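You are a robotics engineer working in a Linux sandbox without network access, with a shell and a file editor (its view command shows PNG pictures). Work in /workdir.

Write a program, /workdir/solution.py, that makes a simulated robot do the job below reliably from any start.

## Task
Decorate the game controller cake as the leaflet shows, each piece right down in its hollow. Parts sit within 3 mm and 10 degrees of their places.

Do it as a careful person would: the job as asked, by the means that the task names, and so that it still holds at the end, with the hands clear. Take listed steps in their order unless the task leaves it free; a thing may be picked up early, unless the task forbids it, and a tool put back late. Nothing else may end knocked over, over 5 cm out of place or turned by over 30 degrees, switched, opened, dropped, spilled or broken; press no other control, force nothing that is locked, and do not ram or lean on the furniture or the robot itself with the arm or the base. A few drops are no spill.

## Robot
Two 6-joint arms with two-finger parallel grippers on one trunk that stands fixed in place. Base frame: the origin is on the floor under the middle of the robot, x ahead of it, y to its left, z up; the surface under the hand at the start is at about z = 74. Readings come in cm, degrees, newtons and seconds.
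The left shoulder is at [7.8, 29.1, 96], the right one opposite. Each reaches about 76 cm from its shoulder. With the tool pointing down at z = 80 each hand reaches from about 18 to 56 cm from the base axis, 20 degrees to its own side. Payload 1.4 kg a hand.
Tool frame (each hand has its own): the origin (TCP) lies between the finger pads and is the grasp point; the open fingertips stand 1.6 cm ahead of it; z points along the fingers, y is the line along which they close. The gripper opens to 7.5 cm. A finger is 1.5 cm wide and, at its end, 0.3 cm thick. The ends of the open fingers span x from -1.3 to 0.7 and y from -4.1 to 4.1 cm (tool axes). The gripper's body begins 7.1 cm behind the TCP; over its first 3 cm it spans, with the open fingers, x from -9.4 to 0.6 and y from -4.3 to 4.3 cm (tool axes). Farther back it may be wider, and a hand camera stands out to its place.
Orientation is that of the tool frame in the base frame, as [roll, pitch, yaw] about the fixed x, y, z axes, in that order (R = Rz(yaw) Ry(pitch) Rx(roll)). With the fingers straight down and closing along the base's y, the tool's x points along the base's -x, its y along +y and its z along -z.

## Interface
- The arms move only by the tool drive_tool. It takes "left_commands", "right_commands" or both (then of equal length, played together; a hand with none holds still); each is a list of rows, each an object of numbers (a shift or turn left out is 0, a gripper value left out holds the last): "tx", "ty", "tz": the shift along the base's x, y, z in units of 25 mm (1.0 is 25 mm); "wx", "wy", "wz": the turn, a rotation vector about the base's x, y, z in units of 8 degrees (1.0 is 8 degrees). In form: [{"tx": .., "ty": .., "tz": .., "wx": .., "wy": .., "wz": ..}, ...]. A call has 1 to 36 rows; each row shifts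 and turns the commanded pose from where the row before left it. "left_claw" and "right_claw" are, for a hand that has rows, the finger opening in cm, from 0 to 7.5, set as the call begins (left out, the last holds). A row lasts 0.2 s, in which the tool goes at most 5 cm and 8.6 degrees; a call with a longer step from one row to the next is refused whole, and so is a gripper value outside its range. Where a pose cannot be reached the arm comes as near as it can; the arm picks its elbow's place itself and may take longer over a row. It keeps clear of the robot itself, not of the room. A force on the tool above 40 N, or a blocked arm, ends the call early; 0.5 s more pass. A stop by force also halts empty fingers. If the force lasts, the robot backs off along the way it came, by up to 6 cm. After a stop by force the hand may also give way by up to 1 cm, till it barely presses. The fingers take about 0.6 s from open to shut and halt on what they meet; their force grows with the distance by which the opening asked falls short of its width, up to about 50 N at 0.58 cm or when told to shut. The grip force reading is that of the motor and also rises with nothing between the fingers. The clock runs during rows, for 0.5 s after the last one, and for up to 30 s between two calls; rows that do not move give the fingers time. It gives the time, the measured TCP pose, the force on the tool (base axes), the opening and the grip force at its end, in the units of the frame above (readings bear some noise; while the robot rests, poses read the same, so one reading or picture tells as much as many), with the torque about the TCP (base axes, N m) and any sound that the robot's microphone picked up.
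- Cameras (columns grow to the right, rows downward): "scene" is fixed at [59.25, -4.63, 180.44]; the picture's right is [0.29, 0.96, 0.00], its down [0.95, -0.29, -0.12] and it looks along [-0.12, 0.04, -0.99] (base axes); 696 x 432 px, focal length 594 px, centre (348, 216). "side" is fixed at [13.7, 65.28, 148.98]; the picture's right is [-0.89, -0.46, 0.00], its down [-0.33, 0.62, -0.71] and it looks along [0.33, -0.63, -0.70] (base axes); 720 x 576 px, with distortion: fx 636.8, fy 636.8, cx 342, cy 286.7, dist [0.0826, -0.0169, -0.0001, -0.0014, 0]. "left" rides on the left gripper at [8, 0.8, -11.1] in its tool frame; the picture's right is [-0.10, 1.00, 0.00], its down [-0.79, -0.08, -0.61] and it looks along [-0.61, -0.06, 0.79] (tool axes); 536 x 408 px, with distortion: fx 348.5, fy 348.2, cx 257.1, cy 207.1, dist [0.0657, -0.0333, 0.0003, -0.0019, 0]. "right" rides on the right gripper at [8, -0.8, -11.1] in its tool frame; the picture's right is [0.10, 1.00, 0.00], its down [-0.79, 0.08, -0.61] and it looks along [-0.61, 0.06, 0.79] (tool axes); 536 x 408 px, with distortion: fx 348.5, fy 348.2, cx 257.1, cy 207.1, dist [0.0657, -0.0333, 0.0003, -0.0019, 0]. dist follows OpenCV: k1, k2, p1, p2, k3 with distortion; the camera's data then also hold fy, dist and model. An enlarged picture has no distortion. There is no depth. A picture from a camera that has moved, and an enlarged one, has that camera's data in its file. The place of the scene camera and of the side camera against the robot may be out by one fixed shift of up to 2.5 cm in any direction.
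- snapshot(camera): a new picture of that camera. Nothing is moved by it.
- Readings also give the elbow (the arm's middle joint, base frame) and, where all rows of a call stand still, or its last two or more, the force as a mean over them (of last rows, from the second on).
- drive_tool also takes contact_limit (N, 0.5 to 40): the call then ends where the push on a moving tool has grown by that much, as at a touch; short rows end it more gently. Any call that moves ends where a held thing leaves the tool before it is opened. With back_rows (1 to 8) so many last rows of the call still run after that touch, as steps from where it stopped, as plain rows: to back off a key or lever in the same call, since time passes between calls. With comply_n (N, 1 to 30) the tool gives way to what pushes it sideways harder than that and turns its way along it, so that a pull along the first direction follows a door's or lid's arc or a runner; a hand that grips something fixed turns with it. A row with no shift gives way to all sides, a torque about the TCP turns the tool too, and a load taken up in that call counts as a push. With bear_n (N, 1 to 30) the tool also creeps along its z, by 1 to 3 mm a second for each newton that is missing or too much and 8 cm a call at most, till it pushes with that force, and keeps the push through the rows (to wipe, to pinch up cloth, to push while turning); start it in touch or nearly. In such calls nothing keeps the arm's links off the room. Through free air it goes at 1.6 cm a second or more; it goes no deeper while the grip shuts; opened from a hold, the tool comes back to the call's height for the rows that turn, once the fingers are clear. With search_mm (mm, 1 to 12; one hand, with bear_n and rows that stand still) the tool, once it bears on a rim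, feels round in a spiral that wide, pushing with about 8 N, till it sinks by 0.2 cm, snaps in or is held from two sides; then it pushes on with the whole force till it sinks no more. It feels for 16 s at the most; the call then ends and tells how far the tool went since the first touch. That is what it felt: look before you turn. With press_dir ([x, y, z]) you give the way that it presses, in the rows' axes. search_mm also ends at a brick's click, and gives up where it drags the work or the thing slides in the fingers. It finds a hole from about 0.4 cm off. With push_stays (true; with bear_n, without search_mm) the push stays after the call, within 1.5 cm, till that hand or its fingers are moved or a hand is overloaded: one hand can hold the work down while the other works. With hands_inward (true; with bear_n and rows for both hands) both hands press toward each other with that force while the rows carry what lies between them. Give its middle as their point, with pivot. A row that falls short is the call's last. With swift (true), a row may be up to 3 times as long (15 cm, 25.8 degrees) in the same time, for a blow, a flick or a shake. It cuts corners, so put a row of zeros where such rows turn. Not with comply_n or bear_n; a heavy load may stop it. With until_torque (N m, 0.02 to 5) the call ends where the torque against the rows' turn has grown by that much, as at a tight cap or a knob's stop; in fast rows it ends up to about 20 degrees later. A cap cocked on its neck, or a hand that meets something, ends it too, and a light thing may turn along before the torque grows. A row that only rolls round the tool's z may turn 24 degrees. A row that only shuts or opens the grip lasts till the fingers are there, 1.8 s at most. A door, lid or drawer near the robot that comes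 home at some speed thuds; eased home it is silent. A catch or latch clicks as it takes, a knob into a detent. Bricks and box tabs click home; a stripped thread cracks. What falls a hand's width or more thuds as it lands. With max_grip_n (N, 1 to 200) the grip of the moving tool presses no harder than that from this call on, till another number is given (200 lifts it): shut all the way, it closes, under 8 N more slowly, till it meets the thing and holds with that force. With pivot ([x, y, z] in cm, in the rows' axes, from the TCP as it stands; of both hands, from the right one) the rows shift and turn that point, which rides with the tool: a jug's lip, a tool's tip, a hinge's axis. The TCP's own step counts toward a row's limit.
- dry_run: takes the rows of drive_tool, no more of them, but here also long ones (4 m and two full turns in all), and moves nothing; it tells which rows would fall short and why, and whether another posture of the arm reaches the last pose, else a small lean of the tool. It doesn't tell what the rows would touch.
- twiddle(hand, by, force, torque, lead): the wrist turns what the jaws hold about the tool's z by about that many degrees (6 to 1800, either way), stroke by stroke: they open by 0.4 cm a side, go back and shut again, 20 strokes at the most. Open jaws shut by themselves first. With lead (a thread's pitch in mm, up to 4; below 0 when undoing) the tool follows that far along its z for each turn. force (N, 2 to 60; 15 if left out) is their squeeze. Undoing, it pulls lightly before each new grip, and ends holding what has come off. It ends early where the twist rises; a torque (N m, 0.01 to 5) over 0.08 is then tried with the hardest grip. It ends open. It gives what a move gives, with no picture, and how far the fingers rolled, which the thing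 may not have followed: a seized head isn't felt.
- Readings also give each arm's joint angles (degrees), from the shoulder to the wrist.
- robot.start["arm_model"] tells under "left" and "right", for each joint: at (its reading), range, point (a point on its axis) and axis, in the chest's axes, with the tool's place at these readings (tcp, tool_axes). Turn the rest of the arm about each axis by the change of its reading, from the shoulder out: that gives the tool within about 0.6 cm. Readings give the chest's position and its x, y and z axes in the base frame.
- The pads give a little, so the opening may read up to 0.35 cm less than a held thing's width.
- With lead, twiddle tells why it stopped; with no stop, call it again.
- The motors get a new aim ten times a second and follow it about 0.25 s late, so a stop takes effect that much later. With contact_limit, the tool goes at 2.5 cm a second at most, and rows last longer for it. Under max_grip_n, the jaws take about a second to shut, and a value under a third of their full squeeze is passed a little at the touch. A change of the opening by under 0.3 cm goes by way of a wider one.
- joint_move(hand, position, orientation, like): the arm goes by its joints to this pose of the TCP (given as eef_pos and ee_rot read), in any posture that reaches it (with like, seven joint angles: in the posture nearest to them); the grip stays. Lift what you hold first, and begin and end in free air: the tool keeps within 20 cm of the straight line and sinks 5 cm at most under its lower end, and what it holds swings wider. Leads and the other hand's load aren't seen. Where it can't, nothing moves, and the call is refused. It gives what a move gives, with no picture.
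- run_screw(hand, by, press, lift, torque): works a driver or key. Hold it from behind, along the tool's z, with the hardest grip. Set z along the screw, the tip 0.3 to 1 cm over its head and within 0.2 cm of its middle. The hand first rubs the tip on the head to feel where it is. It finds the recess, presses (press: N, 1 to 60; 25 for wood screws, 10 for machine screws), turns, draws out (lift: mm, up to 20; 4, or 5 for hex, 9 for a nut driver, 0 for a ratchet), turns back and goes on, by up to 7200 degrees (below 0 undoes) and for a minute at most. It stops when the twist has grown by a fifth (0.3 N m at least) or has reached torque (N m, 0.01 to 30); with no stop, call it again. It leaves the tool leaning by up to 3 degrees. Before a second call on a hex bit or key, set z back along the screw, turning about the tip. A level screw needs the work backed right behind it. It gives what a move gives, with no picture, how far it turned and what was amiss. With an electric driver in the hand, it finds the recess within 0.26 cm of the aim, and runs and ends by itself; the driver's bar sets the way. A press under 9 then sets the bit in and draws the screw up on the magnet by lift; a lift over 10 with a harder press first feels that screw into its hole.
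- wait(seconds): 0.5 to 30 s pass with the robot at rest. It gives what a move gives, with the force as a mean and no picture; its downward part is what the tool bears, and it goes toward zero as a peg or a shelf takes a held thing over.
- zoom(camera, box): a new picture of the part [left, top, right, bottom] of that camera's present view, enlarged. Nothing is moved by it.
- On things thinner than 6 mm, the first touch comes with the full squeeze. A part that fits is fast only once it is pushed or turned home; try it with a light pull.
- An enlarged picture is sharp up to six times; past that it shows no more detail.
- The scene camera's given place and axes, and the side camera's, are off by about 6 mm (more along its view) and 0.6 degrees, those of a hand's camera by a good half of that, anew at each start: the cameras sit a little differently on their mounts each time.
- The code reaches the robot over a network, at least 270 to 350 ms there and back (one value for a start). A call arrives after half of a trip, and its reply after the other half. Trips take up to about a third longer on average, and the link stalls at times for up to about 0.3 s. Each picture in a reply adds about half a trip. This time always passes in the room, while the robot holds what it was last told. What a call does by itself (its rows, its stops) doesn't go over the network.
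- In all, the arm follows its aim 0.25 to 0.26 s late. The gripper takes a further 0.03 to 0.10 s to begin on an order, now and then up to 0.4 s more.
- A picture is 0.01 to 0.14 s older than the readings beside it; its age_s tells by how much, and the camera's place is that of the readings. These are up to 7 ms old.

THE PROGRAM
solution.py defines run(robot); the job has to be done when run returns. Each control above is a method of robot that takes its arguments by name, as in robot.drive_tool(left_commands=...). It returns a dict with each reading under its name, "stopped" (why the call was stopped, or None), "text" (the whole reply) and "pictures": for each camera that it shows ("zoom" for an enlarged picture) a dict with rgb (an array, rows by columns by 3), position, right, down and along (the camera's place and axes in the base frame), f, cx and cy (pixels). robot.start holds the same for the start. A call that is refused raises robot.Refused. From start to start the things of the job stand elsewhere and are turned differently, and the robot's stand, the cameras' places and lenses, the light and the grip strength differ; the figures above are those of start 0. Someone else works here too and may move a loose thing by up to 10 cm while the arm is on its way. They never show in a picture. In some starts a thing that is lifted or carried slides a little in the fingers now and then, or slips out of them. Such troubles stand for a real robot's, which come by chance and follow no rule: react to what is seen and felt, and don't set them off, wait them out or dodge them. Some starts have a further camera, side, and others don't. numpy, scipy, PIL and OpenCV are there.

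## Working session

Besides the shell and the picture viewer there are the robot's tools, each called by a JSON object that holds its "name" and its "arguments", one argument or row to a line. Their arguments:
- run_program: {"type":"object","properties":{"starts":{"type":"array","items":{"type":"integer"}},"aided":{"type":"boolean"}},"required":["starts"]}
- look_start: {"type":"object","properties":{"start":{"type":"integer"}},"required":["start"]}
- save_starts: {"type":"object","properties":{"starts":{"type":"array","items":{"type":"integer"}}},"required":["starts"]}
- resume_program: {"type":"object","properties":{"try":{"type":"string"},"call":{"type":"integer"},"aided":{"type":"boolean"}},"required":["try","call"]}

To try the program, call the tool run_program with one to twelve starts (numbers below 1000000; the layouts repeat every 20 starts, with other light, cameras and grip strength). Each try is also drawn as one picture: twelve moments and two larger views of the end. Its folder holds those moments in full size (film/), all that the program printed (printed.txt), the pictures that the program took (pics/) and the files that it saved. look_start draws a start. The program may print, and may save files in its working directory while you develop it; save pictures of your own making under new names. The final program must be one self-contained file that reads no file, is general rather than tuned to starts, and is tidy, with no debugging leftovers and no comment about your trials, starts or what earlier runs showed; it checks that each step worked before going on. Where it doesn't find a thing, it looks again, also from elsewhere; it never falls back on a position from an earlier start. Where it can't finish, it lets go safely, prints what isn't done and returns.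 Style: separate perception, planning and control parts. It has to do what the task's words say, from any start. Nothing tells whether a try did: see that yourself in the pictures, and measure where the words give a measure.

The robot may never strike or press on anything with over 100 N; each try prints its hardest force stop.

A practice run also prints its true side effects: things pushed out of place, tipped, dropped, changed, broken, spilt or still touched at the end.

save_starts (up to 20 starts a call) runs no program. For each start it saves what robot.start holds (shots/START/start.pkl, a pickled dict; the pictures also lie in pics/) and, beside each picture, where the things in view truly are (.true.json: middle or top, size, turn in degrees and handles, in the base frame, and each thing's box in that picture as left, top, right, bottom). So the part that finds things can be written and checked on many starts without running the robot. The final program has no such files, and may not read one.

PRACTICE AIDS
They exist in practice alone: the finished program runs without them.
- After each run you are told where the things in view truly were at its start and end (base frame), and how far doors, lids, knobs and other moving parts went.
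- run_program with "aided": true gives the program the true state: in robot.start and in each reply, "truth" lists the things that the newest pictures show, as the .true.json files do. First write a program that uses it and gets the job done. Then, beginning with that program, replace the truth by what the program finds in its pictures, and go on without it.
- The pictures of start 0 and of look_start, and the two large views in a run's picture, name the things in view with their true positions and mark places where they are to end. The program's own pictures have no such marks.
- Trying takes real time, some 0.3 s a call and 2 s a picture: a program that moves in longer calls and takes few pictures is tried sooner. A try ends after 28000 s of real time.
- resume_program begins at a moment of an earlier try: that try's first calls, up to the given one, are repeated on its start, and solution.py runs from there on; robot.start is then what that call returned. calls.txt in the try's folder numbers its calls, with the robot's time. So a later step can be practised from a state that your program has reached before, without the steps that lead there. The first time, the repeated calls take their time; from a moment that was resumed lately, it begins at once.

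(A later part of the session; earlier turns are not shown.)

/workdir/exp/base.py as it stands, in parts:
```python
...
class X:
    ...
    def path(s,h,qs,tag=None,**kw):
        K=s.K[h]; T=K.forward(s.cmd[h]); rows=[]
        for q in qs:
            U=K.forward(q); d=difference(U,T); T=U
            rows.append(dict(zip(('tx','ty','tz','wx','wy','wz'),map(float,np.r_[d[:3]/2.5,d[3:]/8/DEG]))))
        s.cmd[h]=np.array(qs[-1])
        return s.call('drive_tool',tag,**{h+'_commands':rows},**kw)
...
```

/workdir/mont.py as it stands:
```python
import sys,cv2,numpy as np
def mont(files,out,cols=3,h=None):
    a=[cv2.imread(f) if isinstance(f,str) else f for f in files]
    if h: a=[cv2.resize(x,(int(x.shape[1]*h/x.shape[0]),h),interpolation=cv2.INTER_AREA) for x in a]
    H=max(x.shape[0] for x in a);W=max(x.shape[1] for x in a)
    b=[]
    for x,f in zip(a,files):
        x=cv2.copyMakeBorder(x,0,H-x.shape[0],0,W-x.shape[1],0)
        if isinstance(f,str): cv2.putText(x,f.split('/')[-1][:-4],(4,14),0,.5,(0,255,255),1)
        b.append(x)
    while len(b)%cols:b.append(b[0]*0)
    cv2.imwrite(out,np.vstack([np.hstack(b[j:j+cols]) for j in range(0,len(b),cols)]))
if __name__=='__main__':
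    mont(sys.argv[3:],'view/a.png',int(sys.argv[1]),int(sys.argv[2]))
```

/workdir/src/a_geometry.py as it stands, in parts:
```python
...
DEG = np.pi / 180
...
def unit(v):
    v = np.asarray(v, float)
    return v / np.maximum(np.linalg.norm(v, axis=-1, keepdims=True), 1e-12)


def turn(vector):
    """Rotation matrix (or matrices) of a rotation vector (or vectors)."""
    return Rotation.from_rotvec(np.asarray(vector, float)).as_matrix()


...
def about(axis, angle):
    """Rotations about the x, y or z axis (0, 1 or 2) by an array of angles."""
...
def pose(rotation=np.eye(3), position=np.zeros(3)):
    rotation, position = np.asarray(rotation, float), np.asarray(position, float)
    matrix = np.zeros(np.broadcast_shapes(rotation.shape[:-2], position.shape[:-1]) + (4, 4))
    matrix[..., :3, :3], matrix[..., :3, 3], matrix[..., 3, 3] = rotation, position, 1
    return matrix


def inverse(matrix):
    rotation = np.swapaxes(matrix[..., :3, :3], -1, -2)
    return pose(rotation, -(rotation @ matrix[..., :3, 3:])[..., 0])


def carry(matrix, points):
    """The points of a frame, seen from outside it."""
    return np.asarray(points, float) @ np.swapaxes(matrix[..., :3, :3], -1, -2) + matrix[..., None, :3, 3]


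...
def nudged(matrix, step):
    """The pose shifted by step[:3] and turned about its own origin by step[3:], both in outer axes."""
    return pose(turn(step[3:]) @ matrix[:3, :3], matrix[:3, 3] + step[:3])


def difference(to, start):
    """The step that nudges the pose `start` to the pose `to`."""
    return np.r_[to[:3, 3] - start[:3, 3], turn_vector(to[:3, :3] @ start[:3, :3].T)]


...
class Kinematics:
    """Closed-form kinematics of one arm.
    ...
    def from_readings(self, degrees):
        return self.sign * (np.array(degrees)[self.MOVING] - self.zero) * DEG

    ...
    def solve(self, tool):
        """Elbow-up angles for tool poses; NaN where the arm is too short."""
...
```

{"name": "run_program", "arguments": {
  "starts": [17,0],
  "aided": true
}}

```text
start 17: the program crashed; ended at 241 s after 162 calls; force stops 0; side effects: none; picture: runs/005_start17/film.png
truly, at the start (base frame, cm): controller cake middle [51.5, 6.5, 77.0], turned -90.0 degrees; pink sugar button middle [38.6, -15.8, 75.0], turned 159.0 degrees; green sugar button middle [64.7, -3.3, 75.0], turned -143.0 degrees; yellow sugar button middle [37.7, 1.0, 75.0], turned 128.0 degrees; orange sugar button middle [56.5, -35.4, 75.0], turned 104.0 degrees; sugar cross middle [43.2, 35.5, 75.9], turned 6.0 degrees; sugar bar middle [38.2, 23.4, 74.9], turned 55.0 degrees; chocolate thumb stick middle [53.8, 35.4, 77.4], turned 173.0 degrees; sugar bar middle [62.5, 37.3, 74.6], turned -120.0 degrees; chocolate thumb stick middle [51.1, 45.6, 76.4], turned 59.0 degrees; red sugar button middle [48.8, -25.1, 75.9], turned 91.0 degrees; button board middle [53.7, -21.0, 74.5], turned -89.0 degrees; stick board middle [51.3, 34.9, 75.4], turned -95.0 degrees
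truly, at the end (base frame, cm): controller cake middle [51.5, 6.5, 77.0], turned -90.0 degrees; pink sugar button middle [38.6, -15.8, 75.0], turned 159.0 degrees; green sugar button middle [64.7, -3.3, 75.0], turned -143.0 degrees; yellow sugar button middle [37.7, 1.0, 75.0], turned 128.0 degrees; orange sugar button middle [56.5, -35.4, 75.0], turned 104.0 degrees; sugar cross middle [43.2, 35.5, 75.9], turned 6.0 degrees; sugar bar middle [38.2, 23.4, 74.9], turned 55.0 degrees; chocolate thumb stick middle [53.8, 35.4, 77.4], turned 173.0 degrees; sugar bar middle [62.5, 37.3, 74.6], turned -120.0 degrees; chocolate thumb stick middle [51.1, 45.6, 76.4], turned 59.0 degrees; cake leaflet middle [78.0, 5.0, 87.3], turned -89.0 degrees; button board middle [53.7, -21.0, 74.5], turned -89.0 degrees; red sugar button middle [48.8, -25.1, 75.9], turned 91.0 degrees; stick board middle [51.3, 34.9, 75.4], turned -95.0 degrees
  r = _umath_linalg.det(a, signature=signature)
Traceback (most recent call last):
  File "solution.py", line 209, in run
    q0=K.solve(tool(C[:3,3]+[-2,0,7],20,-sg*25,-sg*25)); x.goq(h,q0)
                                                         ~~~~~^^^^^^
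  File "solution.py", line 177, in goq
    K=s.K[h]; d=difference(K.forward(q),K.forward(s.cmd[h]))
                ~~~~~~~~~~^^^^^^^^^^^^^^^^^^^^^^^^^^^^^^^^^^
  File "solution.py", line 70, in difference
    return np.r_[to[:3, 3] - start[:3, 3], turn_vector(to[:3, :3] @ start[:3, :3].T)]
                                           ~~~~~~~~~~~^^^^^^^^^^^^^^^^^^^^^^^^^^^^^^
  File "solution.py", line 29, in turn_vector
    return Rotation.from_matrix(matrix).as_rotvec()
           ~~~~~~~~~~~~~~~~~~~~^^^^^^^^
  File "scipy/spatial/transform/_rotation.pyx", line 1159, in scipy.spatial.transform._rotation.Rotation.from_matrix
numpy.linalg.LinAlgError: SVD did not converge

start 0: the program ran to its end; ended at 288 s after 213 calls; force stops 0; side effects: none; picture: runs/005_start0/film.png
truly, at the start (base frame, cm): controller cake middle [52.2, 2.0, 77.0], turned -88.0 degrees; pink sugar button middle [48.4, -15.7, 75.0], turned -161.0 degrees; green sugar button middle [63.9, -20.9, 75.0], turned -156.0 degrees; yellow sugar button middle [58.1, -36.9, 75.0], turned 138.0 degrees; orange sugar button middle [37.9, -26.6, 75.0], turned 19.0 degrees; sugar cross middle [44.3, 38.8, 75.9], turned -108.0 degrees; sugar bar middle [38.4, 26.1, 74.9], turned 84.0 degrees; chocolate thumb stick middle [50.8, 26.9, 77.4], turned -21.0 degrees; sugar bar middle [36.5, 30.6, 74.9], turned -129.0 degrees; chocolate thumb stick middle [36.3, 15.3, 76.4], turned 73.0 degrees; red sugar button middle [46.5, -30.5, 75.9], turned 90.0 degrees; stick board middle [52.5, 30.7, 75.4], turned -90.0 degrees; button board middle [51.5, -26.5, 74.5], turned -90.0 degrees
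truly, at the end (base frame, cm): controller cake middle [52.2, 2.0, 77.0], turned -88.0 degrees; pink sugar button middle [48.4, -15.7, 75.0], turned -161.0 degrees; green sugar button middle [63.9, -20.9, 75.0], turned -156.0 degrees; yellow sugar button middle [58.1, -36.9, 75.0], turned 138.0 degrees; orange sugar button middle [37.9, -26.6, 75.0], turned 19.0 degrees; sugar cross middle [44.3, 38.8, 75.9], turned -108.0 degrees; sugar bar middle [38.4, 26.1, 74.9], turned 84.0 degrees; chocolate thumb stick middle [50.8, 26.9, 77.4], turned -21.0 degrees; sugar bar middle [36.5, 30.6, 74.9], turned -129.0 degrees; chocolate thumb stick middle [36.3, 15.3, 76.4], turned 73.0 degrees; red sugar button middle [46.5, -30.5, 75.9], turned 90.0 degrees; stick board middle [52.5, 30.7, 75.4], turned -90.0 degrees; button board middle [51.5, -26.5, 74.5], turned -90.0 degrees
```

```bash
cd /workdir; cat > dev.py <<'EOF'
import sys,glob,json,pickle,os
sys.path.insert(0,'/workdir/src')
from a_geometry import *
from mont import mont
np.set_printoptions(precision=2,suppress=True,linewidth=170)
def rd(r,h): return pose(Rotation.from_euler('xyz',r[h+'_ee_rot'],degrees=True).as_matrix(),r[h+'_eef_pos'])
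def loadpic(f):
    p={k:(np.array(v) if isinstance(v,list) else v) for k,v in json.load(open(f[:-4]+'.json')).items()}
    p['rgb']=cv2.imread(f)[...,::-1].copy(); p['file']=f; return p
def picfiles(run):
    return sorted([f for f in glob.glob(run+'/pics/*.png') if not os.path.basename(f).startswith('000')],key=lambda f:int(os.path.basename(f).split('_')[0]))
def loadlog(run):
    L=pickle.load(open(run+'/log.pkl','rb')); fs=iter(picfiles(run))
    for e in L[1:]:
        for c,p in e[2].get('pictures',{}).items(): p['file']=next(fs)
    return L
EOF
python3 - <<'EOF'
from dev import *
L=loadlog('runs/005_start0')
fs=picfiles('runs/005_start0'); f17=picfiles('runs/005_start17')
mont(fs[:2]+f17[:2],'view/a.png',2)
s=L[0][2]
for h in ('left','right'):
    K=Kinematics(s['arm_model'][h],np.array(s['chest position']))
    prev=None
    for n,kw,r,e in L[1:]:
        if n=='drive_tool' and h+'_commands' in kw:
            q=K.solve(rd(r,h)); c=e['cmd'][h]
            if e['tag']=='stair' and h=='left': print('S',(c-c0)/DEG,(q-c)/DEG)
            elif e['tag']=='view' and prev is not None and h=='left': print('V',(c-prev)/DEG,(q-c)/DEG)
            if e['tag']!='stair': c0=c
            prev=q
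EOF
```

```text
V [-11.87  29.78 -19.05 -41.44 -11.5  -21.98] [ 0.27 -1.12  0.94  1.63  0.48  0.74]
V [ 3.62 -0.99 -8.58 29.69 10.09 61.29] [-0.31  1.89  0.75 -0.41 -0.36 -0.87]
V [ -7.86 -15.74  28.19 -31.82   5.51  -5.66] [ 0.13  1.79 -0.86  1.19 -0.48  1.  ]
V [ 14.35  10.31 -20.13  12.32 -20.32 -15.77] [ 0.06 -1.09  0.72 -0.69  0.69  0.68]
V [-18.21 -11.83  18.63  -5.94  36.59 -33.42] [ 0.2   1.69 -0.97  1.05 -1.13  0.91]
V [ -2.35   1.52  -1.81   1.38  -3.37 -22.07] [ 0.25 -1.3   1.01 -0.89  0.86  1.02]
V [ 17.05   5.01  -8.65  -2.23 -38.47  17.46] [-0.23 -1.18  0.73  1.3   1.2  -0.9 ]
V [-7.23  1.52  2.21 -2.15 28.07 -2.69] [ 0.18 -1.54 -0.53  0.61 -1.17  0.51]
V [  3.05  10.33 -16.15  21.22 -10.48  13.95] [-0.28 -1.32  0.88 -0.68  0.76 -1.03]
V [ -9.55   0.74   3.45 -19.54   5.9  -45.71] [ 0.21 -1.08 -1.37  1.38 -0.66  0.98]
V [ 13.67 -15.53  34.52 -19.42 -10.69  90.67] [-0.05  1.74 -0.78  0.96  0.46 -1.37]
V [ -7.35  13.89 -37.68  38.39  14.9  -38.07] [ 0.31 -1.35  1.21 -1.11 -0.78  1.11]
V [  5.27  -3.53  10.4  -20.9   -5.    -1.7 ] [-0.09  1.54 -0.76  1.23  0.4   0.46]
V [  5.54  -8.29  12.09   6.24 -14.74  34.8 ] [-0.27  1.83 -1.05 -0.57  0.88 -1.16]
V [ -9.18  -0.06   3.58 -12.18   3.26 -88.29] [ 0.2  -0.44 -0.74  1.16 -0.38  1.17]
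V [ 5.78 -3.71  7.55  1.11  6.37 90.87] [-0.29  1.63 -0.55 -0.94 -0.64 -1.13]
V [ -4.85   5.   -11.13   5.29  -4.69 -76.53] [ 0.51 -1.02  0.72 -0.53  0.39  1.09]
V [-11.28  -6.87   6.77  -1.75  14.52 -24.86] [ 0.31  1.78 -1.01  0.47 -0.9   1.06]
V [  7.29  -4.66  10.78 -15.26 -14.24  -3.92] [-0.14  1.76 -0.89  1.47  1.21  0.8 ]
V [-16.53  13.68 -20.02   4.22  24.5   35.57] [-0.07 -1.28  1.14 -0.93 -0.86 -1.04]
V [ 16.51 -15.09  23.32  -8.07 -18.83 -28.02] [ 0.07  1.29 -0.4   0.97  0.96  1.14]
V [ -5.32  20.13 -35.62  19.03  15.23  93.1 ] [ 0.36 -1.45  1.26 -1.06 -0.85 -1.25]
V [  7.24   5.14 -17.5   21.44 -15.29 -38.31] [-0.21 -1.03  0.06 -0.7   0.85  1.  ]
V [-10.25 -14.67  34.65 -33.05  11.01   0.6 ] [ 0.26  1.71 -0.16  1.35 -0.78 -0.79]
V [  4.78   8.78 -19.17  36.65  -4.48 -62.94] [-0.22 -1.22  0.65 -0.43  0.49  1.04]
V [  0.9    2.76  -9.19 -13.3  -21.98  65.82] [-0.23 -1.3   1.77  0.63  0.56 -0.98]
S [0.3 0.4 0.4 0.5 0.5 0.5] [ 0.05  1.01  0.07 -0.48 -0.67  0.1 ]
S [0.6 0.8 0.8 1.  1.  1. ] [-0.06  0.83 -0.68 -0.69 -0.65 -0.28]
S [0.9 1.2 1.2 1.5 1.5 1.5] [-0.26  0.36 -0.13 -1.01 -0.86 -0.64]
S [1.2 1.6 1.6 2.  2.  2. ] [-0.32 -0.06 -0.12 -1.18 -0.63 -0.67]
S [1.5 2.  2.  2.5 2.5 2.5] [-0.26 -0.48 -0.32 -1.21 -0.93 -0.81]
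S [1.8 2.4 2.4 3.  3.  3. ] [-0.27 -0.96  0.05 -1.28 -0.89 -0.87]
S [2.1 2.8 2.8 3.5 3.5 3.5] [-0.42 -1.29 -0.04 -1.31 -0.68 -0.79]
S [2.4 3.2 3.2 4.  4.  4. ] [-0.32 -1.44 -0.44 -0.95 -0.85 -0.75]
S [2.1 2.8 2.8 3.5 3.5 3.5] [-0.06 -0.97  0.02 -0.25 -0.28 -0.1 ]
S [1.8 2.4 2.4 3.  3.  3. ] [ 0.14 -0.51  0.29  0.29  0.1   0.3 ]
S [1.5 2.  2.  2.5 2.5 2.5] [ 0.34 -0.06  0.6   0.8   0.46  0.59]
S [1.2 1.6 1.6 2.  2.  2. ] [0.37 0.22 0.93 1.05 0.43 0.66]
S [0.9 1.2 1.2 1.5 1.5 1.5] [0.24 0.61 1.1  0.83 0.78 0.66]
S [0.6 0.8 0.8 1.  1.  1. ] [0.38 0.93 1.43 0.54 0.51 0.69]
S [0.3 0.4 0.4 0.5 0.5 0.5] [0.34 1.38 1.34 0.77 0.46 0.62]
S [0. 0. 0. 0. 0. 0.] [0.31 1.92 0.32 1.37 0.62 0.71]
S [-0.3 -0.4 -0.4 -0.5 -0.5 -0.5] [0.41 1.86 1.07 0.7  0.54 0.69]
S [-0.6 -0.8 -0.8 -1.  -1.  -1. ] [0.32 2.02 0.93 0.81 0.55 0.75]
S [-0.9 -1.2 -1.2 -1.5 -1.5 -1.5] [0.24 1.37 1.3  0.33 0.7  0.67]
S [-1.2 -1.6 -1.6 -2.  -2.  -2. ] [0.4  1.66 1.53 0.56 0.66 0.63]
S [-1.5 -2.  -2.  -2.5 -2.5 -2.5] [0.46 1.73 1.81 0.66 0.53 0.58]
S [-1.8 -2.4 -2.4 -3.  -3.  -3. ] [0.51 1.96 0.89 1.   0.54 0.69]
S [-2.1 -2.8 -2.8 -3.5 -3.5 -3.5] [0.23 1.97 0.71 1.36 0.65 0.77]
S [-2.4 -3.2 -3.2 -4.  -4.  -4. ] [0.43 1.68 1.03 1.11 0.56 0.59]
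S [-2.1 -2.8 -2.8 -3.5 -3.5 -3.5] [0.1  1.06 0.95 0.21 0.05 0.02]
S [-1.8 -2.4 -2.4 -3.  -3.  -3. ] [-0.03  0.84  0.22 -0.13 -0.34 -0.45]
S [-1.5 -2.  -2.  -2.5 -2.5 -2.5] [-0.22  0.29  0.58 -0.93 -0.57 -0.77]
S [-1.2 -1.6 -1.6 -2.  -2.  -2. ] [-0.25 -0.09  0.2  -1.27 -0.9  -0.88]
S [-0.9 -1.2 -1.2 -1.5 -1.5 -1.5] [-0.1  -0.51  0.24 -1.47 -0.96 -0.95]
S [-0.6 -0.8 -0.8 -1.  -1.  -1. ] [-0.26 -0.66 -0.37 -0.96 -0.75 -1.  ]
S [-0.3 -0.4 -0.4 -0.5 -0.5 -0.5] [-0.32 -1.15  0.22 -1.21 -0.67 -1.03]
S [0. 0. 0. 0. 0. 0.] [-0.24 -1.58 -0.04 -1.4  -0.91 -1.02]
```

View /workdir/view/a.png

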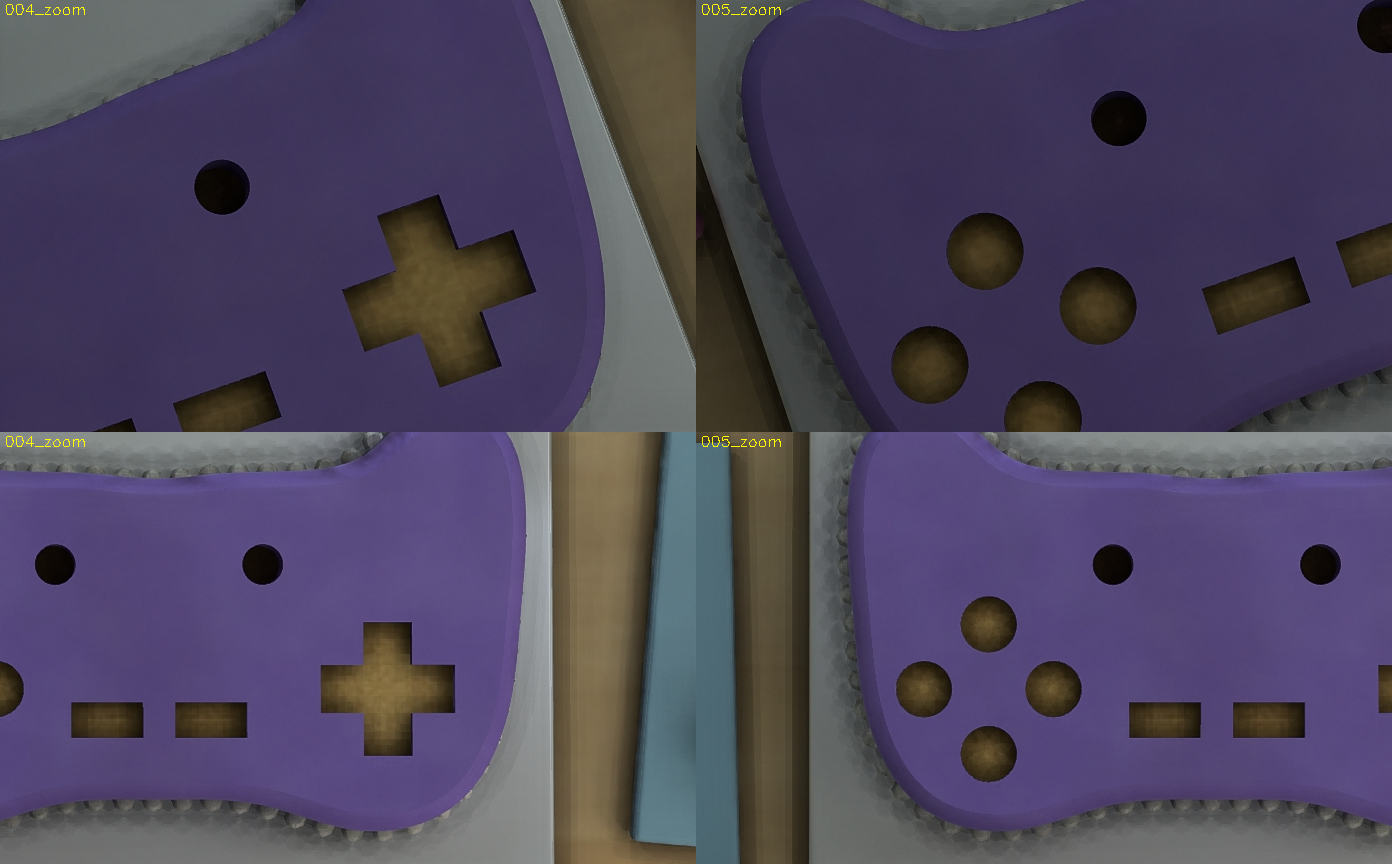

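```bash
cd /workdir; python3 - <<'EOF'
from dev import *
L=loadlog('runs/005_start0')
s=L[0][2]
for h in ('right',):
    K=Kinematics(s['arm_model'][h],np.array(s['chest position']))
    prev=None
    for n,kw,r,e in L[1:]:
        if n=='drive_tool' and h+'_commands' in kw:
            q=K.from_readings(r[h+'_joint angles']); c=e['cmd'][h]
            if e['tag']=='stair': print('S %5.2f'%((c-c0)[1]/DEG),(q-c)/DEG,(q-prev)/DEG,np.array(r[h+'_eef_pos']))
            if e['tag']!='stair': c0=c
            prev=q
    print(c0/DEG)
fs=[e[2]['pictures'][c]['file'] for e in L[1:] if e[0]=='snapshot' for c in e[2]['pictures']]
mont(fs[0:8]+fs[42:46],'view/a.png',4,330)
EOF
```

```text
S  0.40 [-0.61 -2.25  1.52 -1.52 -0.79  0.45] [ 0.1  0.2 -0.2  1.3  0.9 -1. ] [50.43  1.63 87.76]
S  0.80 [-0.61 -1.95  1.02 -1.42 -0.79  0.05] [ 0.3  0.7 -0.1  0.6  0.5  0.1] [49.92  1.76 87.08]
S  1.20 [-0.71 -1.65  0.52 -1.02 -0.49 -0.35] [ 0.2  0.7 -0.1  0.9  0.8  0.1] [49.32  1.84 86.49]
S  1.60 [-0.71 -1.75  0.42 -1.02 -0.49 -0.45] [0.3 0.3 0.3 0.5 0.5 0.4] [48.82  1.96 86.1 ]
S  2.00 [-0.61 -1.65  0.02 -0.92 -0.69 -0.45] [0.4 0.5 0.  0.6 0.3 0.5] [48.26  2.07 85.59]
S  2.40 [-0.61 -1.65 -0.38 -1.02 -0.59 -0.55] [0.3 0.4 0.  0.4 0.6 0.4] [47.84  2.2  85.24]
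S  2.80 [-0.71 -1.45 -0.38 -0.62 -0.69 -0.55] [0.2 0.6 0.4 0.9 0.4 0.5] [47.12  2.04 84.51]
S  3.20 [-0.71 -1.95 -0.18 -0.92 -0.69 -0.45] [ 0.3 -0.1  0.6  0.2  0.5  0.6] [46.63  2.16 84.24]
S  2.80 [-0.41 -1.35  0.12 -0.12 -0.09  0.15] [ 0.   0.2 -0.1  0.3  0.1  0.1] [46.53  2.13 84.17]
S  2.40 [-0.31 -0.95  0.52  0.28  0.31  0.55] [-0.2  0.   0.  -0.1 -0.1 -0.1] [46.66  1.98 84.16]
S  2.00 [-0.11 -0.35 -0.18  0.88  0.71  0.95] [-0.1  0.2 -1.1  0.1 -0.1 -0.1] [47.01  2.07 84.49]
S  1.60 [0.19 0.15 0.02 0.68 0.81 1.05] [ 0.   0.1 -0.2 -0.7 -0.4 -0.4] [47.44  2.24 84.56]
S  1.20 [0.29 0.45 0.32 0.68 0.81 0.85] [-0.2 -0.1 -0.1 -0.5 -0.5 -0.7] [47.76  2.21 84.7 ]
S  0.80 [ 0.19  1.25 -0.48  1.38  0.81  0.85] [-0.4  0.4 -1.2  0.2 -0.5 -0.5] [48.27  2.03 84.83]
S  0.40 [ 0.29  1.45 -0.18  1.08  0.71  0.85] [-0.2 -0.2 -0.1 -0.8 -0.6 -0.5] [48.87  1.98 85.06]
S  0.00 [ 0.29  2.45 -1.68  2.08  0.91  0.85] [-0.3  0.6 -1.9  0.5 -0.3 -0.5] [49.31  1.94 85.43]
S -0.40 [ 0.29  2.55 -1.18  1.58  0.81  0.95] [-0.3 -0.3  0.1 -1.  -0.6 -0.4] [49.94  1.91 85.68]
S -0.80 [ 0.29  2.95 -1.08  1.88  0.91  0.95] [-0.3  0.  -0.3 -0.2 -0.4 -0.5] [50.34  1.7  85.89]
S -1.20 [ 0.29  2.15 -0.28  1.18  0.81  1.05] [-0.3 -1.2  0.4 -1.2 -0.6 -0.4] [51.07  1.72 86.95]
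S -1.60 [ 0.29  2.45 -0.08  1.28  0.81  0.85] [-0.3 -0.1 -0.2 -0.4 -0.5 -0.7] [51.49  1.56 87.15]
S -2.00 [0.39 1.45 0.72 0.58 0.91 0.95] [-0.2 -1.4  0.4 -1.2 -0.4 -0.4] [52.16  1.62 88.37]
S -2.40 [0.39 1.75 0.72 0.88 0.61 0.85] [-0.3 -0.1 -0.4 -0.2 -0.8 -0.6] [52.61  1.35 88.68]
S -2.80 [ 0.39  2.55 -0.88  1.48  0.81  0.95] [-0.3  0.4 -2.   0.1 -0.3 -0.4] [53.24  1.39 89.4 ]
S -3.20 [ 0.19  2.75 -0.98  1.88  1.01  0.65] [-0.5 -0.2 -0.5 -0.1 -0.3 -0.8] [53.78  1.08 89.84]
S -2.80 [-0.11  2.25 -1.48  1.18  0.41  0.15] [ 0.  -0.1 -0.1 -0.2 -0.1  0. ] [53.87  1.18 90.11]
S -2.40 [-0.21  1.85 -1.98  0.78  0.01 -0.25] [ 0.2  0.  -0.1  0.1  0.1  0.1] [53.76  1.33 90.11]
S -2.00 [-0.41  1.15 -1.88  0.38 -0.39 -0.45] [ 0.1 -0.3  0.5  0.1  0.1  0.3] [53.55  1.29 90.05]
S -1.60 [-0.71  0.65 -1.98  0.18 -0.39 -0.45] [ 0.  -0.1  0.3  0.3  0.5  0.5] [53.27  1.31 89.95]
S -1.20 [-0.41 -0.15 -0.78 -0.42 -0.69 -0.55] [ 0.6 -0.4  1.6 -0.1  0.2  0.4] [52.63  1.53 89.54]
S -0.80 [-0.61 -0.35 -1.58  0.18 -0.59 -0.35] [ 0.1  0.2 -0.4  1.1  0.6  0.7] [52.24  1.51 89.43]
S -0.40 [-0.51 -0.95 -1.48 -0.22 -0.39 -0.45] [ 0.4 -0.2  0.5  0.1  0.7  0.4] [51.73  1.84 89.34]
S  0.00 [-0.61 -1.35 -0.58 -0.62 -0.49 -0.25] [0.2 0.  1.3 0.1 0.4 0.7] [51.16  1.74 88.56]
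[-37.06   3.01 103.8   73.19  -0.     7.06]
```

View /workdir/view/a.png

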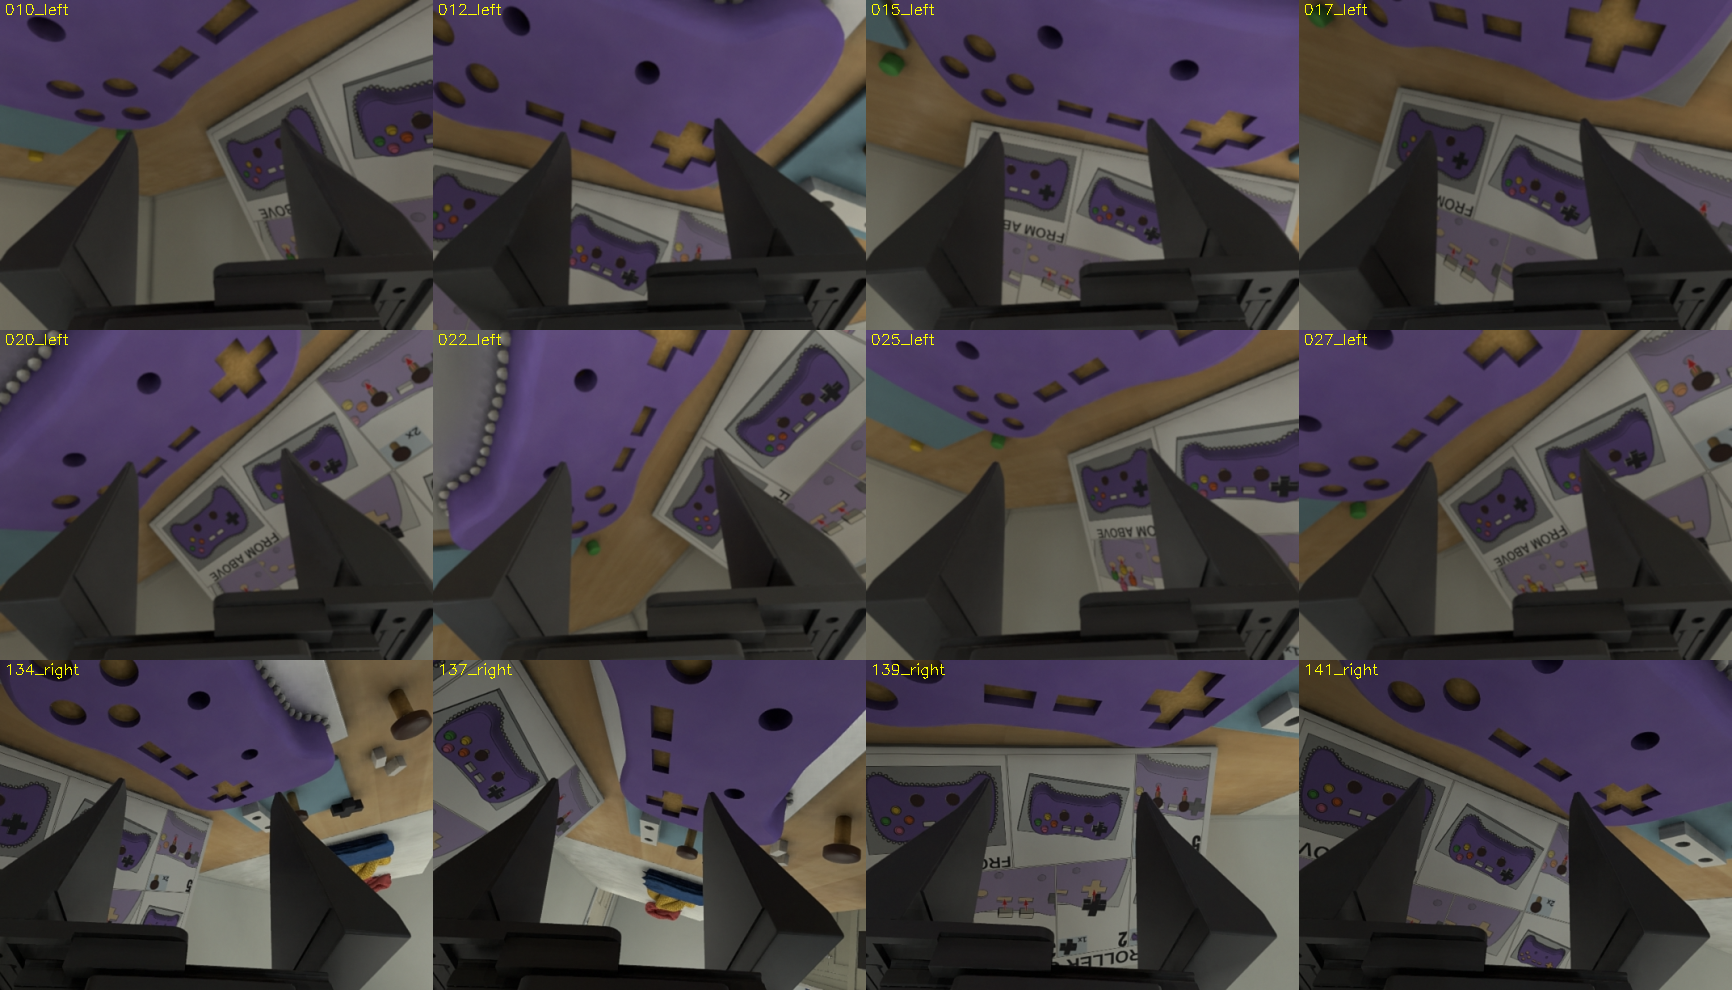

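```bash
cd /workdir; cat > exp/v0.py <<'EOF'
from dev import *
class View:
    def __init__(s,p):
        s.rgb=p['rgb']; s.img=p['rgb'].astype(np.float32)
        R=np.c_[p['right'],p['down'],p['along']]; u,_,vt=np.linalg.svd(R); s.pose=pose(u@vt,p['position'])
        s.f=np.array([p['f'],p.get('fy',p['f'])]); s.c=np.array([p['cx'],p['cy']])-.5; s.dist=np.array(p.get('dist',np.zeros(5)))
        s.size=np.array(s.rgb.shape[1::-1])
    def px(s,P):
        z=np.maximum(P[...,2],.5); x=P[...,0]/z;y=P[...,1]/z; r=np.minimum(x*x+y*y,1.5); k1,k2,p1,p2,k3=s.dist
        g=1+r*(k1+r*(k2+r*k3))
        return np.stack([x*g+2*p1*x*y+p2*(r+2*x*x),y*g+p1*(r+2*y*y)+2*p2*x*y],-1)*s.f+s.c
def poly(c,step=.12,skip=.1):
    P=[];T=[]
    c=np.array(c,float)
    for a,b in zip(c,np.roll(c,-1,0)):
        l=np.linalg.norm(b-a); t=np.linspace(skip,l-skip,int(l/step)); d=(b-a)/l
        P+= [a+x*d for x in t]; T+=[d]*len(t)
    return np.array(P),np.array(T)
def circ(r):
    a=np.linspace(0,2*np.pi,48,endpoint=False); return r*np.c_[np.cos(a),np.sin(a)],np.c_[-np.sin(a),np.cos(a)]
G0=np.array([8.8,2.6,.95,2.0,1.2,1.4,.7,8.8,2.5,1.1,4.0,-4.8,.79])
Y0=2.2
def rims(g):
    cx,L,w,bx,by,bl,bw,ux,ud,ur,sx,sy,sr=g
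    out=[]
    def fixed(c,c0):
        P=[];T=[]
        c=np.array(c,float);c0=np.array(c0,float)
        for a,b,a0,b0 in zip(c,np.roll(c,-1,0),c0,np.roll(c0,-1,0)):
            l=np.linalg.norm(b0-a0); t=np.linspace(.15/l,1-.15/l,int(l/.14)); P+=[a+x*(b-a) for x in t]; T+=[unit(b-a)]*len(t)
        return np.array(P),np.array(T)
    cr=lambda L,w:[(L,-w),(L,w),(w,w),(w,L),(-w,L),(-w,w),(-L,w),(-L,-w),(-w,-w),(-w,-L),(w,-L),(w,-w)]
    re=lambda l,w:[(l,-w),(l,w),(-l,w),(-l,-w)]
    P,T=fixed(cr(L,w),cr(2.6,.95)); out.append((P+[-cx,0],T))
    for s in(-1,1):
        P,T=fixed(re(bl,bw),re(1.4,.7)); out.append((P+[s*bx,by],T))
        P,T=circ(sr); out.append((P+[s*sx,sy],T))
    for d in((1,0),(0,1),(-1,0),(0,-1)):
        P,T=circ(ur); out.append((P+[ux,0]+ud*np.array(d),T))
    z=lambda a:np.c_[a,np.zeros(len(a))]
    return [(z(P+[0,Y0]),z(T)) for P,T in out]
def purple(img):
    r,g,b=np.moveaxis(img+3,-1,0); return (b/g>1.25)&(r/g>1.03)
def coarse(v,M,g=G0):
    m=purple(cv2.GaussianBlur(v.img,(0,0),1))&(v.img[...,2]>.62*np.median(v.img[...,2][purple(v.img)]))
    best=None
    for roll in (-6,-3,0,3,6):
        Mr=pose(about(2,roll*DEG))@M
        t=np.zeros((v.size[1]+200,v.size[0]+200),np.uint8)
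        for P,T in rims(g): cv2.fillPoly(t,[np.int32(np.clip(v.px(carry(Mr,P))+100,-3000,3000))],1)
        ring=cv2.dilate(t,np.ones((15,15)))-t
        k=ring*(t.sum()/ring.sum())-t.astype(np.float32)
        sc=cv2.matchTemplate(k.astype(np.float32),m.astype(np.float32),cv2.TM_CCORR)
        j,i=np.unravel_index(sc.argmax(),sc.shape)
        if best is None or sc.max()>best[0]: best=(sc.max(),pose(turn([-(100-j)/v.f[1],(100-i)/v.f[0],0]))@Mr)
    return best[1]
def match(v,M,P,T,R):
    uv=v.px(carry(M,P)); t=unit(v.px(carry(M,P+.01*T))-uv); n=np.c_[-t[:,1],t[:,0]]  # outward?
    s=np.arange(-R-3,R+3.01,.5)
    g=(uv[:,None]+s[:,None]*n[:,None]).astype(np.float32)
    ok=(g.min(1)>0).all(1)&(g.max(1)<v.size-1).all(1)
    pr=cv2.remap(v.img,g[...,0],g[...,1],cv2.INTER_LINEAR)
    B=ndimage.gaussian_filter1d(pr[...,2],1.5,axis=1,order=1)
    Bc=B[:,6:-6]; pk=(Bc>=B[:,5:-7])&(Bc>B[:,7:-5])&(Bc>.35*Bc.max(1,keepdims=True))
    k=Bc.shape[1]-1-pk[:,::-1].argmax(1)+6; i=np.arange(len(k))
    a,b,c=B[i,k-1],B[i,k],B[i,k+1]
    off=s[k]+.25*(a-c)/np.minimum(a-2*b+c,-1e-6)
    ok&=pk.any(1)&(b>.8)&purple(pr[i,np.minimum(k+6,len(s)-1)])
    return ok,uv+off[:,None]*n,n
def solve(v,M,P,uv,n,sc):
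    for it in range(5):
        f=lambda M:((v.px(carry(M,P))-uv)*n).sum(1)
        r=f(M); J=np.stack([(f(nudged(M,e*1e-4))-r)/1e-4 for e in np.eye(6)],1)
        w=1/(1+(r/sc)**2)**2 if it else 1/(1+(r/sc/2)**2)
        H=J.T@(J*w[:,None])+np.diag([1,1,1,400,400,400.])*sc**2*.1
        M=nudged(M,-np.linalg.solve(H,J.T@(w*r)))
    return M,f(M),H
def fit(v,M,g=G0,Rs=(12,8,5,3,2)):
    P,T=map(np.vstack,zip(*rims(g)))
    for R in Rs:
        ok,uv,n=match(v,M,P,T,R)
        if ok.sum()<30: return None
        M,r,H=solve(v,M,P[ok],uv[ok],n[ok],max(R/4,.5))
    return M,r,H,ok,uv,n
def draw(v,M,g=G0,k=2):
    im=cv2.resize(v.rgb[...,::-1],None,fx=k,fy=k)
    for P,T in rims(g):
        for p in (v.px(carry(M,P))+.5)*k-.5:
            if abs(p).max()<5000: cv2.circle(im,(int(round(p[0])),int(round(p[1]))),0,(0,255,0),1)
    return im
if __name__=='__main__':
    from scipy.optimize import least_squares
    D=[]
    for run,C in (('runs/005_start17',pose(about(2,-90*DEG),[51.5,6.5,80])),('runs/005_start0',pose(about(2,-88*DEG),[52.2,2,80]))):
        for f in picfiles(run)[:3]:
            v=View(loadpic(f)); M=coarse(v,inverse(v.pose)@C); o=fit(v,M); 
            D.append((v,o)); print(f,o[3].sum(),np.median(abs(o[1])),difference(v.pose@o[0],C)/[1,1,1,DEG,DEG,DEG])
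    def res(x):
        g=np.r_[x[:10],4.0,x[10:12]]; P=np.vstack([p for p,t in rims(g)]); r=[]
        for i,(v,o) in enumerate(D):
            ok=o[3]; r.append(((v.px(carry(nudged(o[0],x[12+6*i:18+6*i]),P[ok]))-o[4][ok])*o[5][ok]).sum(1))
        return np.concatenate(r+[x[12:]*.1])
    s=least_squares(res,np.r_[G0[:10],G0[11:],np.zeros(6*len(D))],loss='cauchy',f_scale=.5)
    print(np.round(s.x[:12],3).tolist(),np.median(abs(s.fun)))
    # top-down map
    ims=[]
    for v,o in (D[2],D[5]):
        gx,gy=np.meshgrid(np.arange(-17,17,.025),np.arange(12,-12,-.025))
        for z in (-5.4,):
            uv=v.px(carry(o[0],np.stack([gx,gy,0*gx+z],-1))).astype(np.float32)
            im=cv2.remap(v.rgb[...,::-1],uv[...,0],uv[...,1],cv2.INTER_LINEAR); im=np.uint8(np.clip(im*1.6,0,255))
            cv2.rectangle(im,(40,60),(1320,900),(0,255,0),1); ims.append(im)
    cv2.imwrite('view/a.png',ims[0])
EOF
PYTHONPATH=. python3 exp/v0.py
```

```text
Traceback (most recent call last):
  File "/workdir/exp/v0.py", line 1, in <module>
    from dev import *
  File "/workdir/dev.py", line 3, in <module>
    from a_geometry import *
  File "/workdir/src/a_geometry.py", line 4, in <module>
    import cv2
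ModuleNotFoundError: No module named 'cv2'
```

View /workdir/view/a.png

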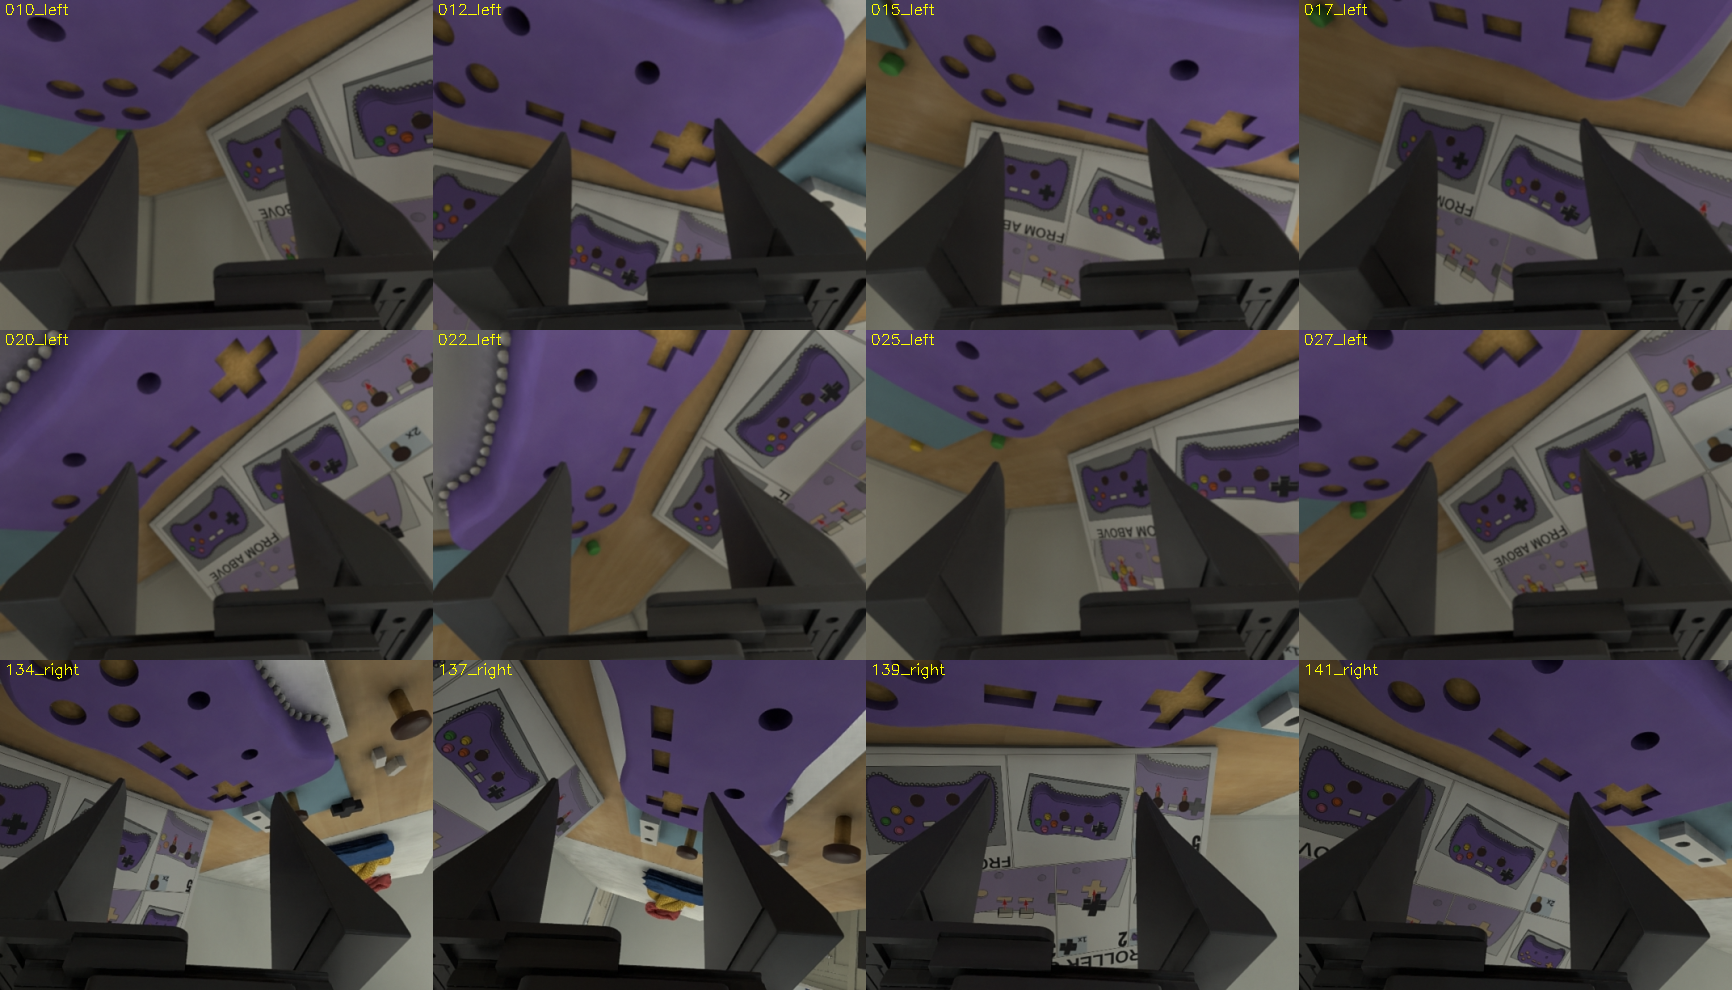

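```bash
cd /workdir; cp exp/v0.py v0.py; python3 v0.py
```

```text
runs/005_start17/pics/004_zoom.png 369 0.3389329351904361 [-0.63 -0.32  0.29  0.64  2.73  0.1 ]
runs/005_start17/pics/005_zoom.png 419 0.3479230321324504 [-0.62 -0.34  0.46  0.87  4.68  0.11]
runs/005_start17/pics/006_zoom.png 540 0.2639260342154398 [-0.6  -0.34  0.5   1.25  6.85  0.14]
runs/005_start0/pics/004_zoom.png 233 0.24456215468240283 [ 0.69 -0.06  0.14 -1.25  0.3   0.36]
runs/005_start0/pics/005_zoom.png 324 0.3884859376801565 [ 0.68 -0.08  0.05  2.41  0.72  0.03]
runs/005_start0/pics/006_zoom.png 540 0.297787985345758 [ 0.66 -0.06 -0.21  0.58 -0.31  0.13]
[8.792, 2.576, 0.931, 2.001, 1.197, 1.382, 0.684, 8.799, 2.499, 1.082, -4.801, 0.78] 0.08995658019084647
```

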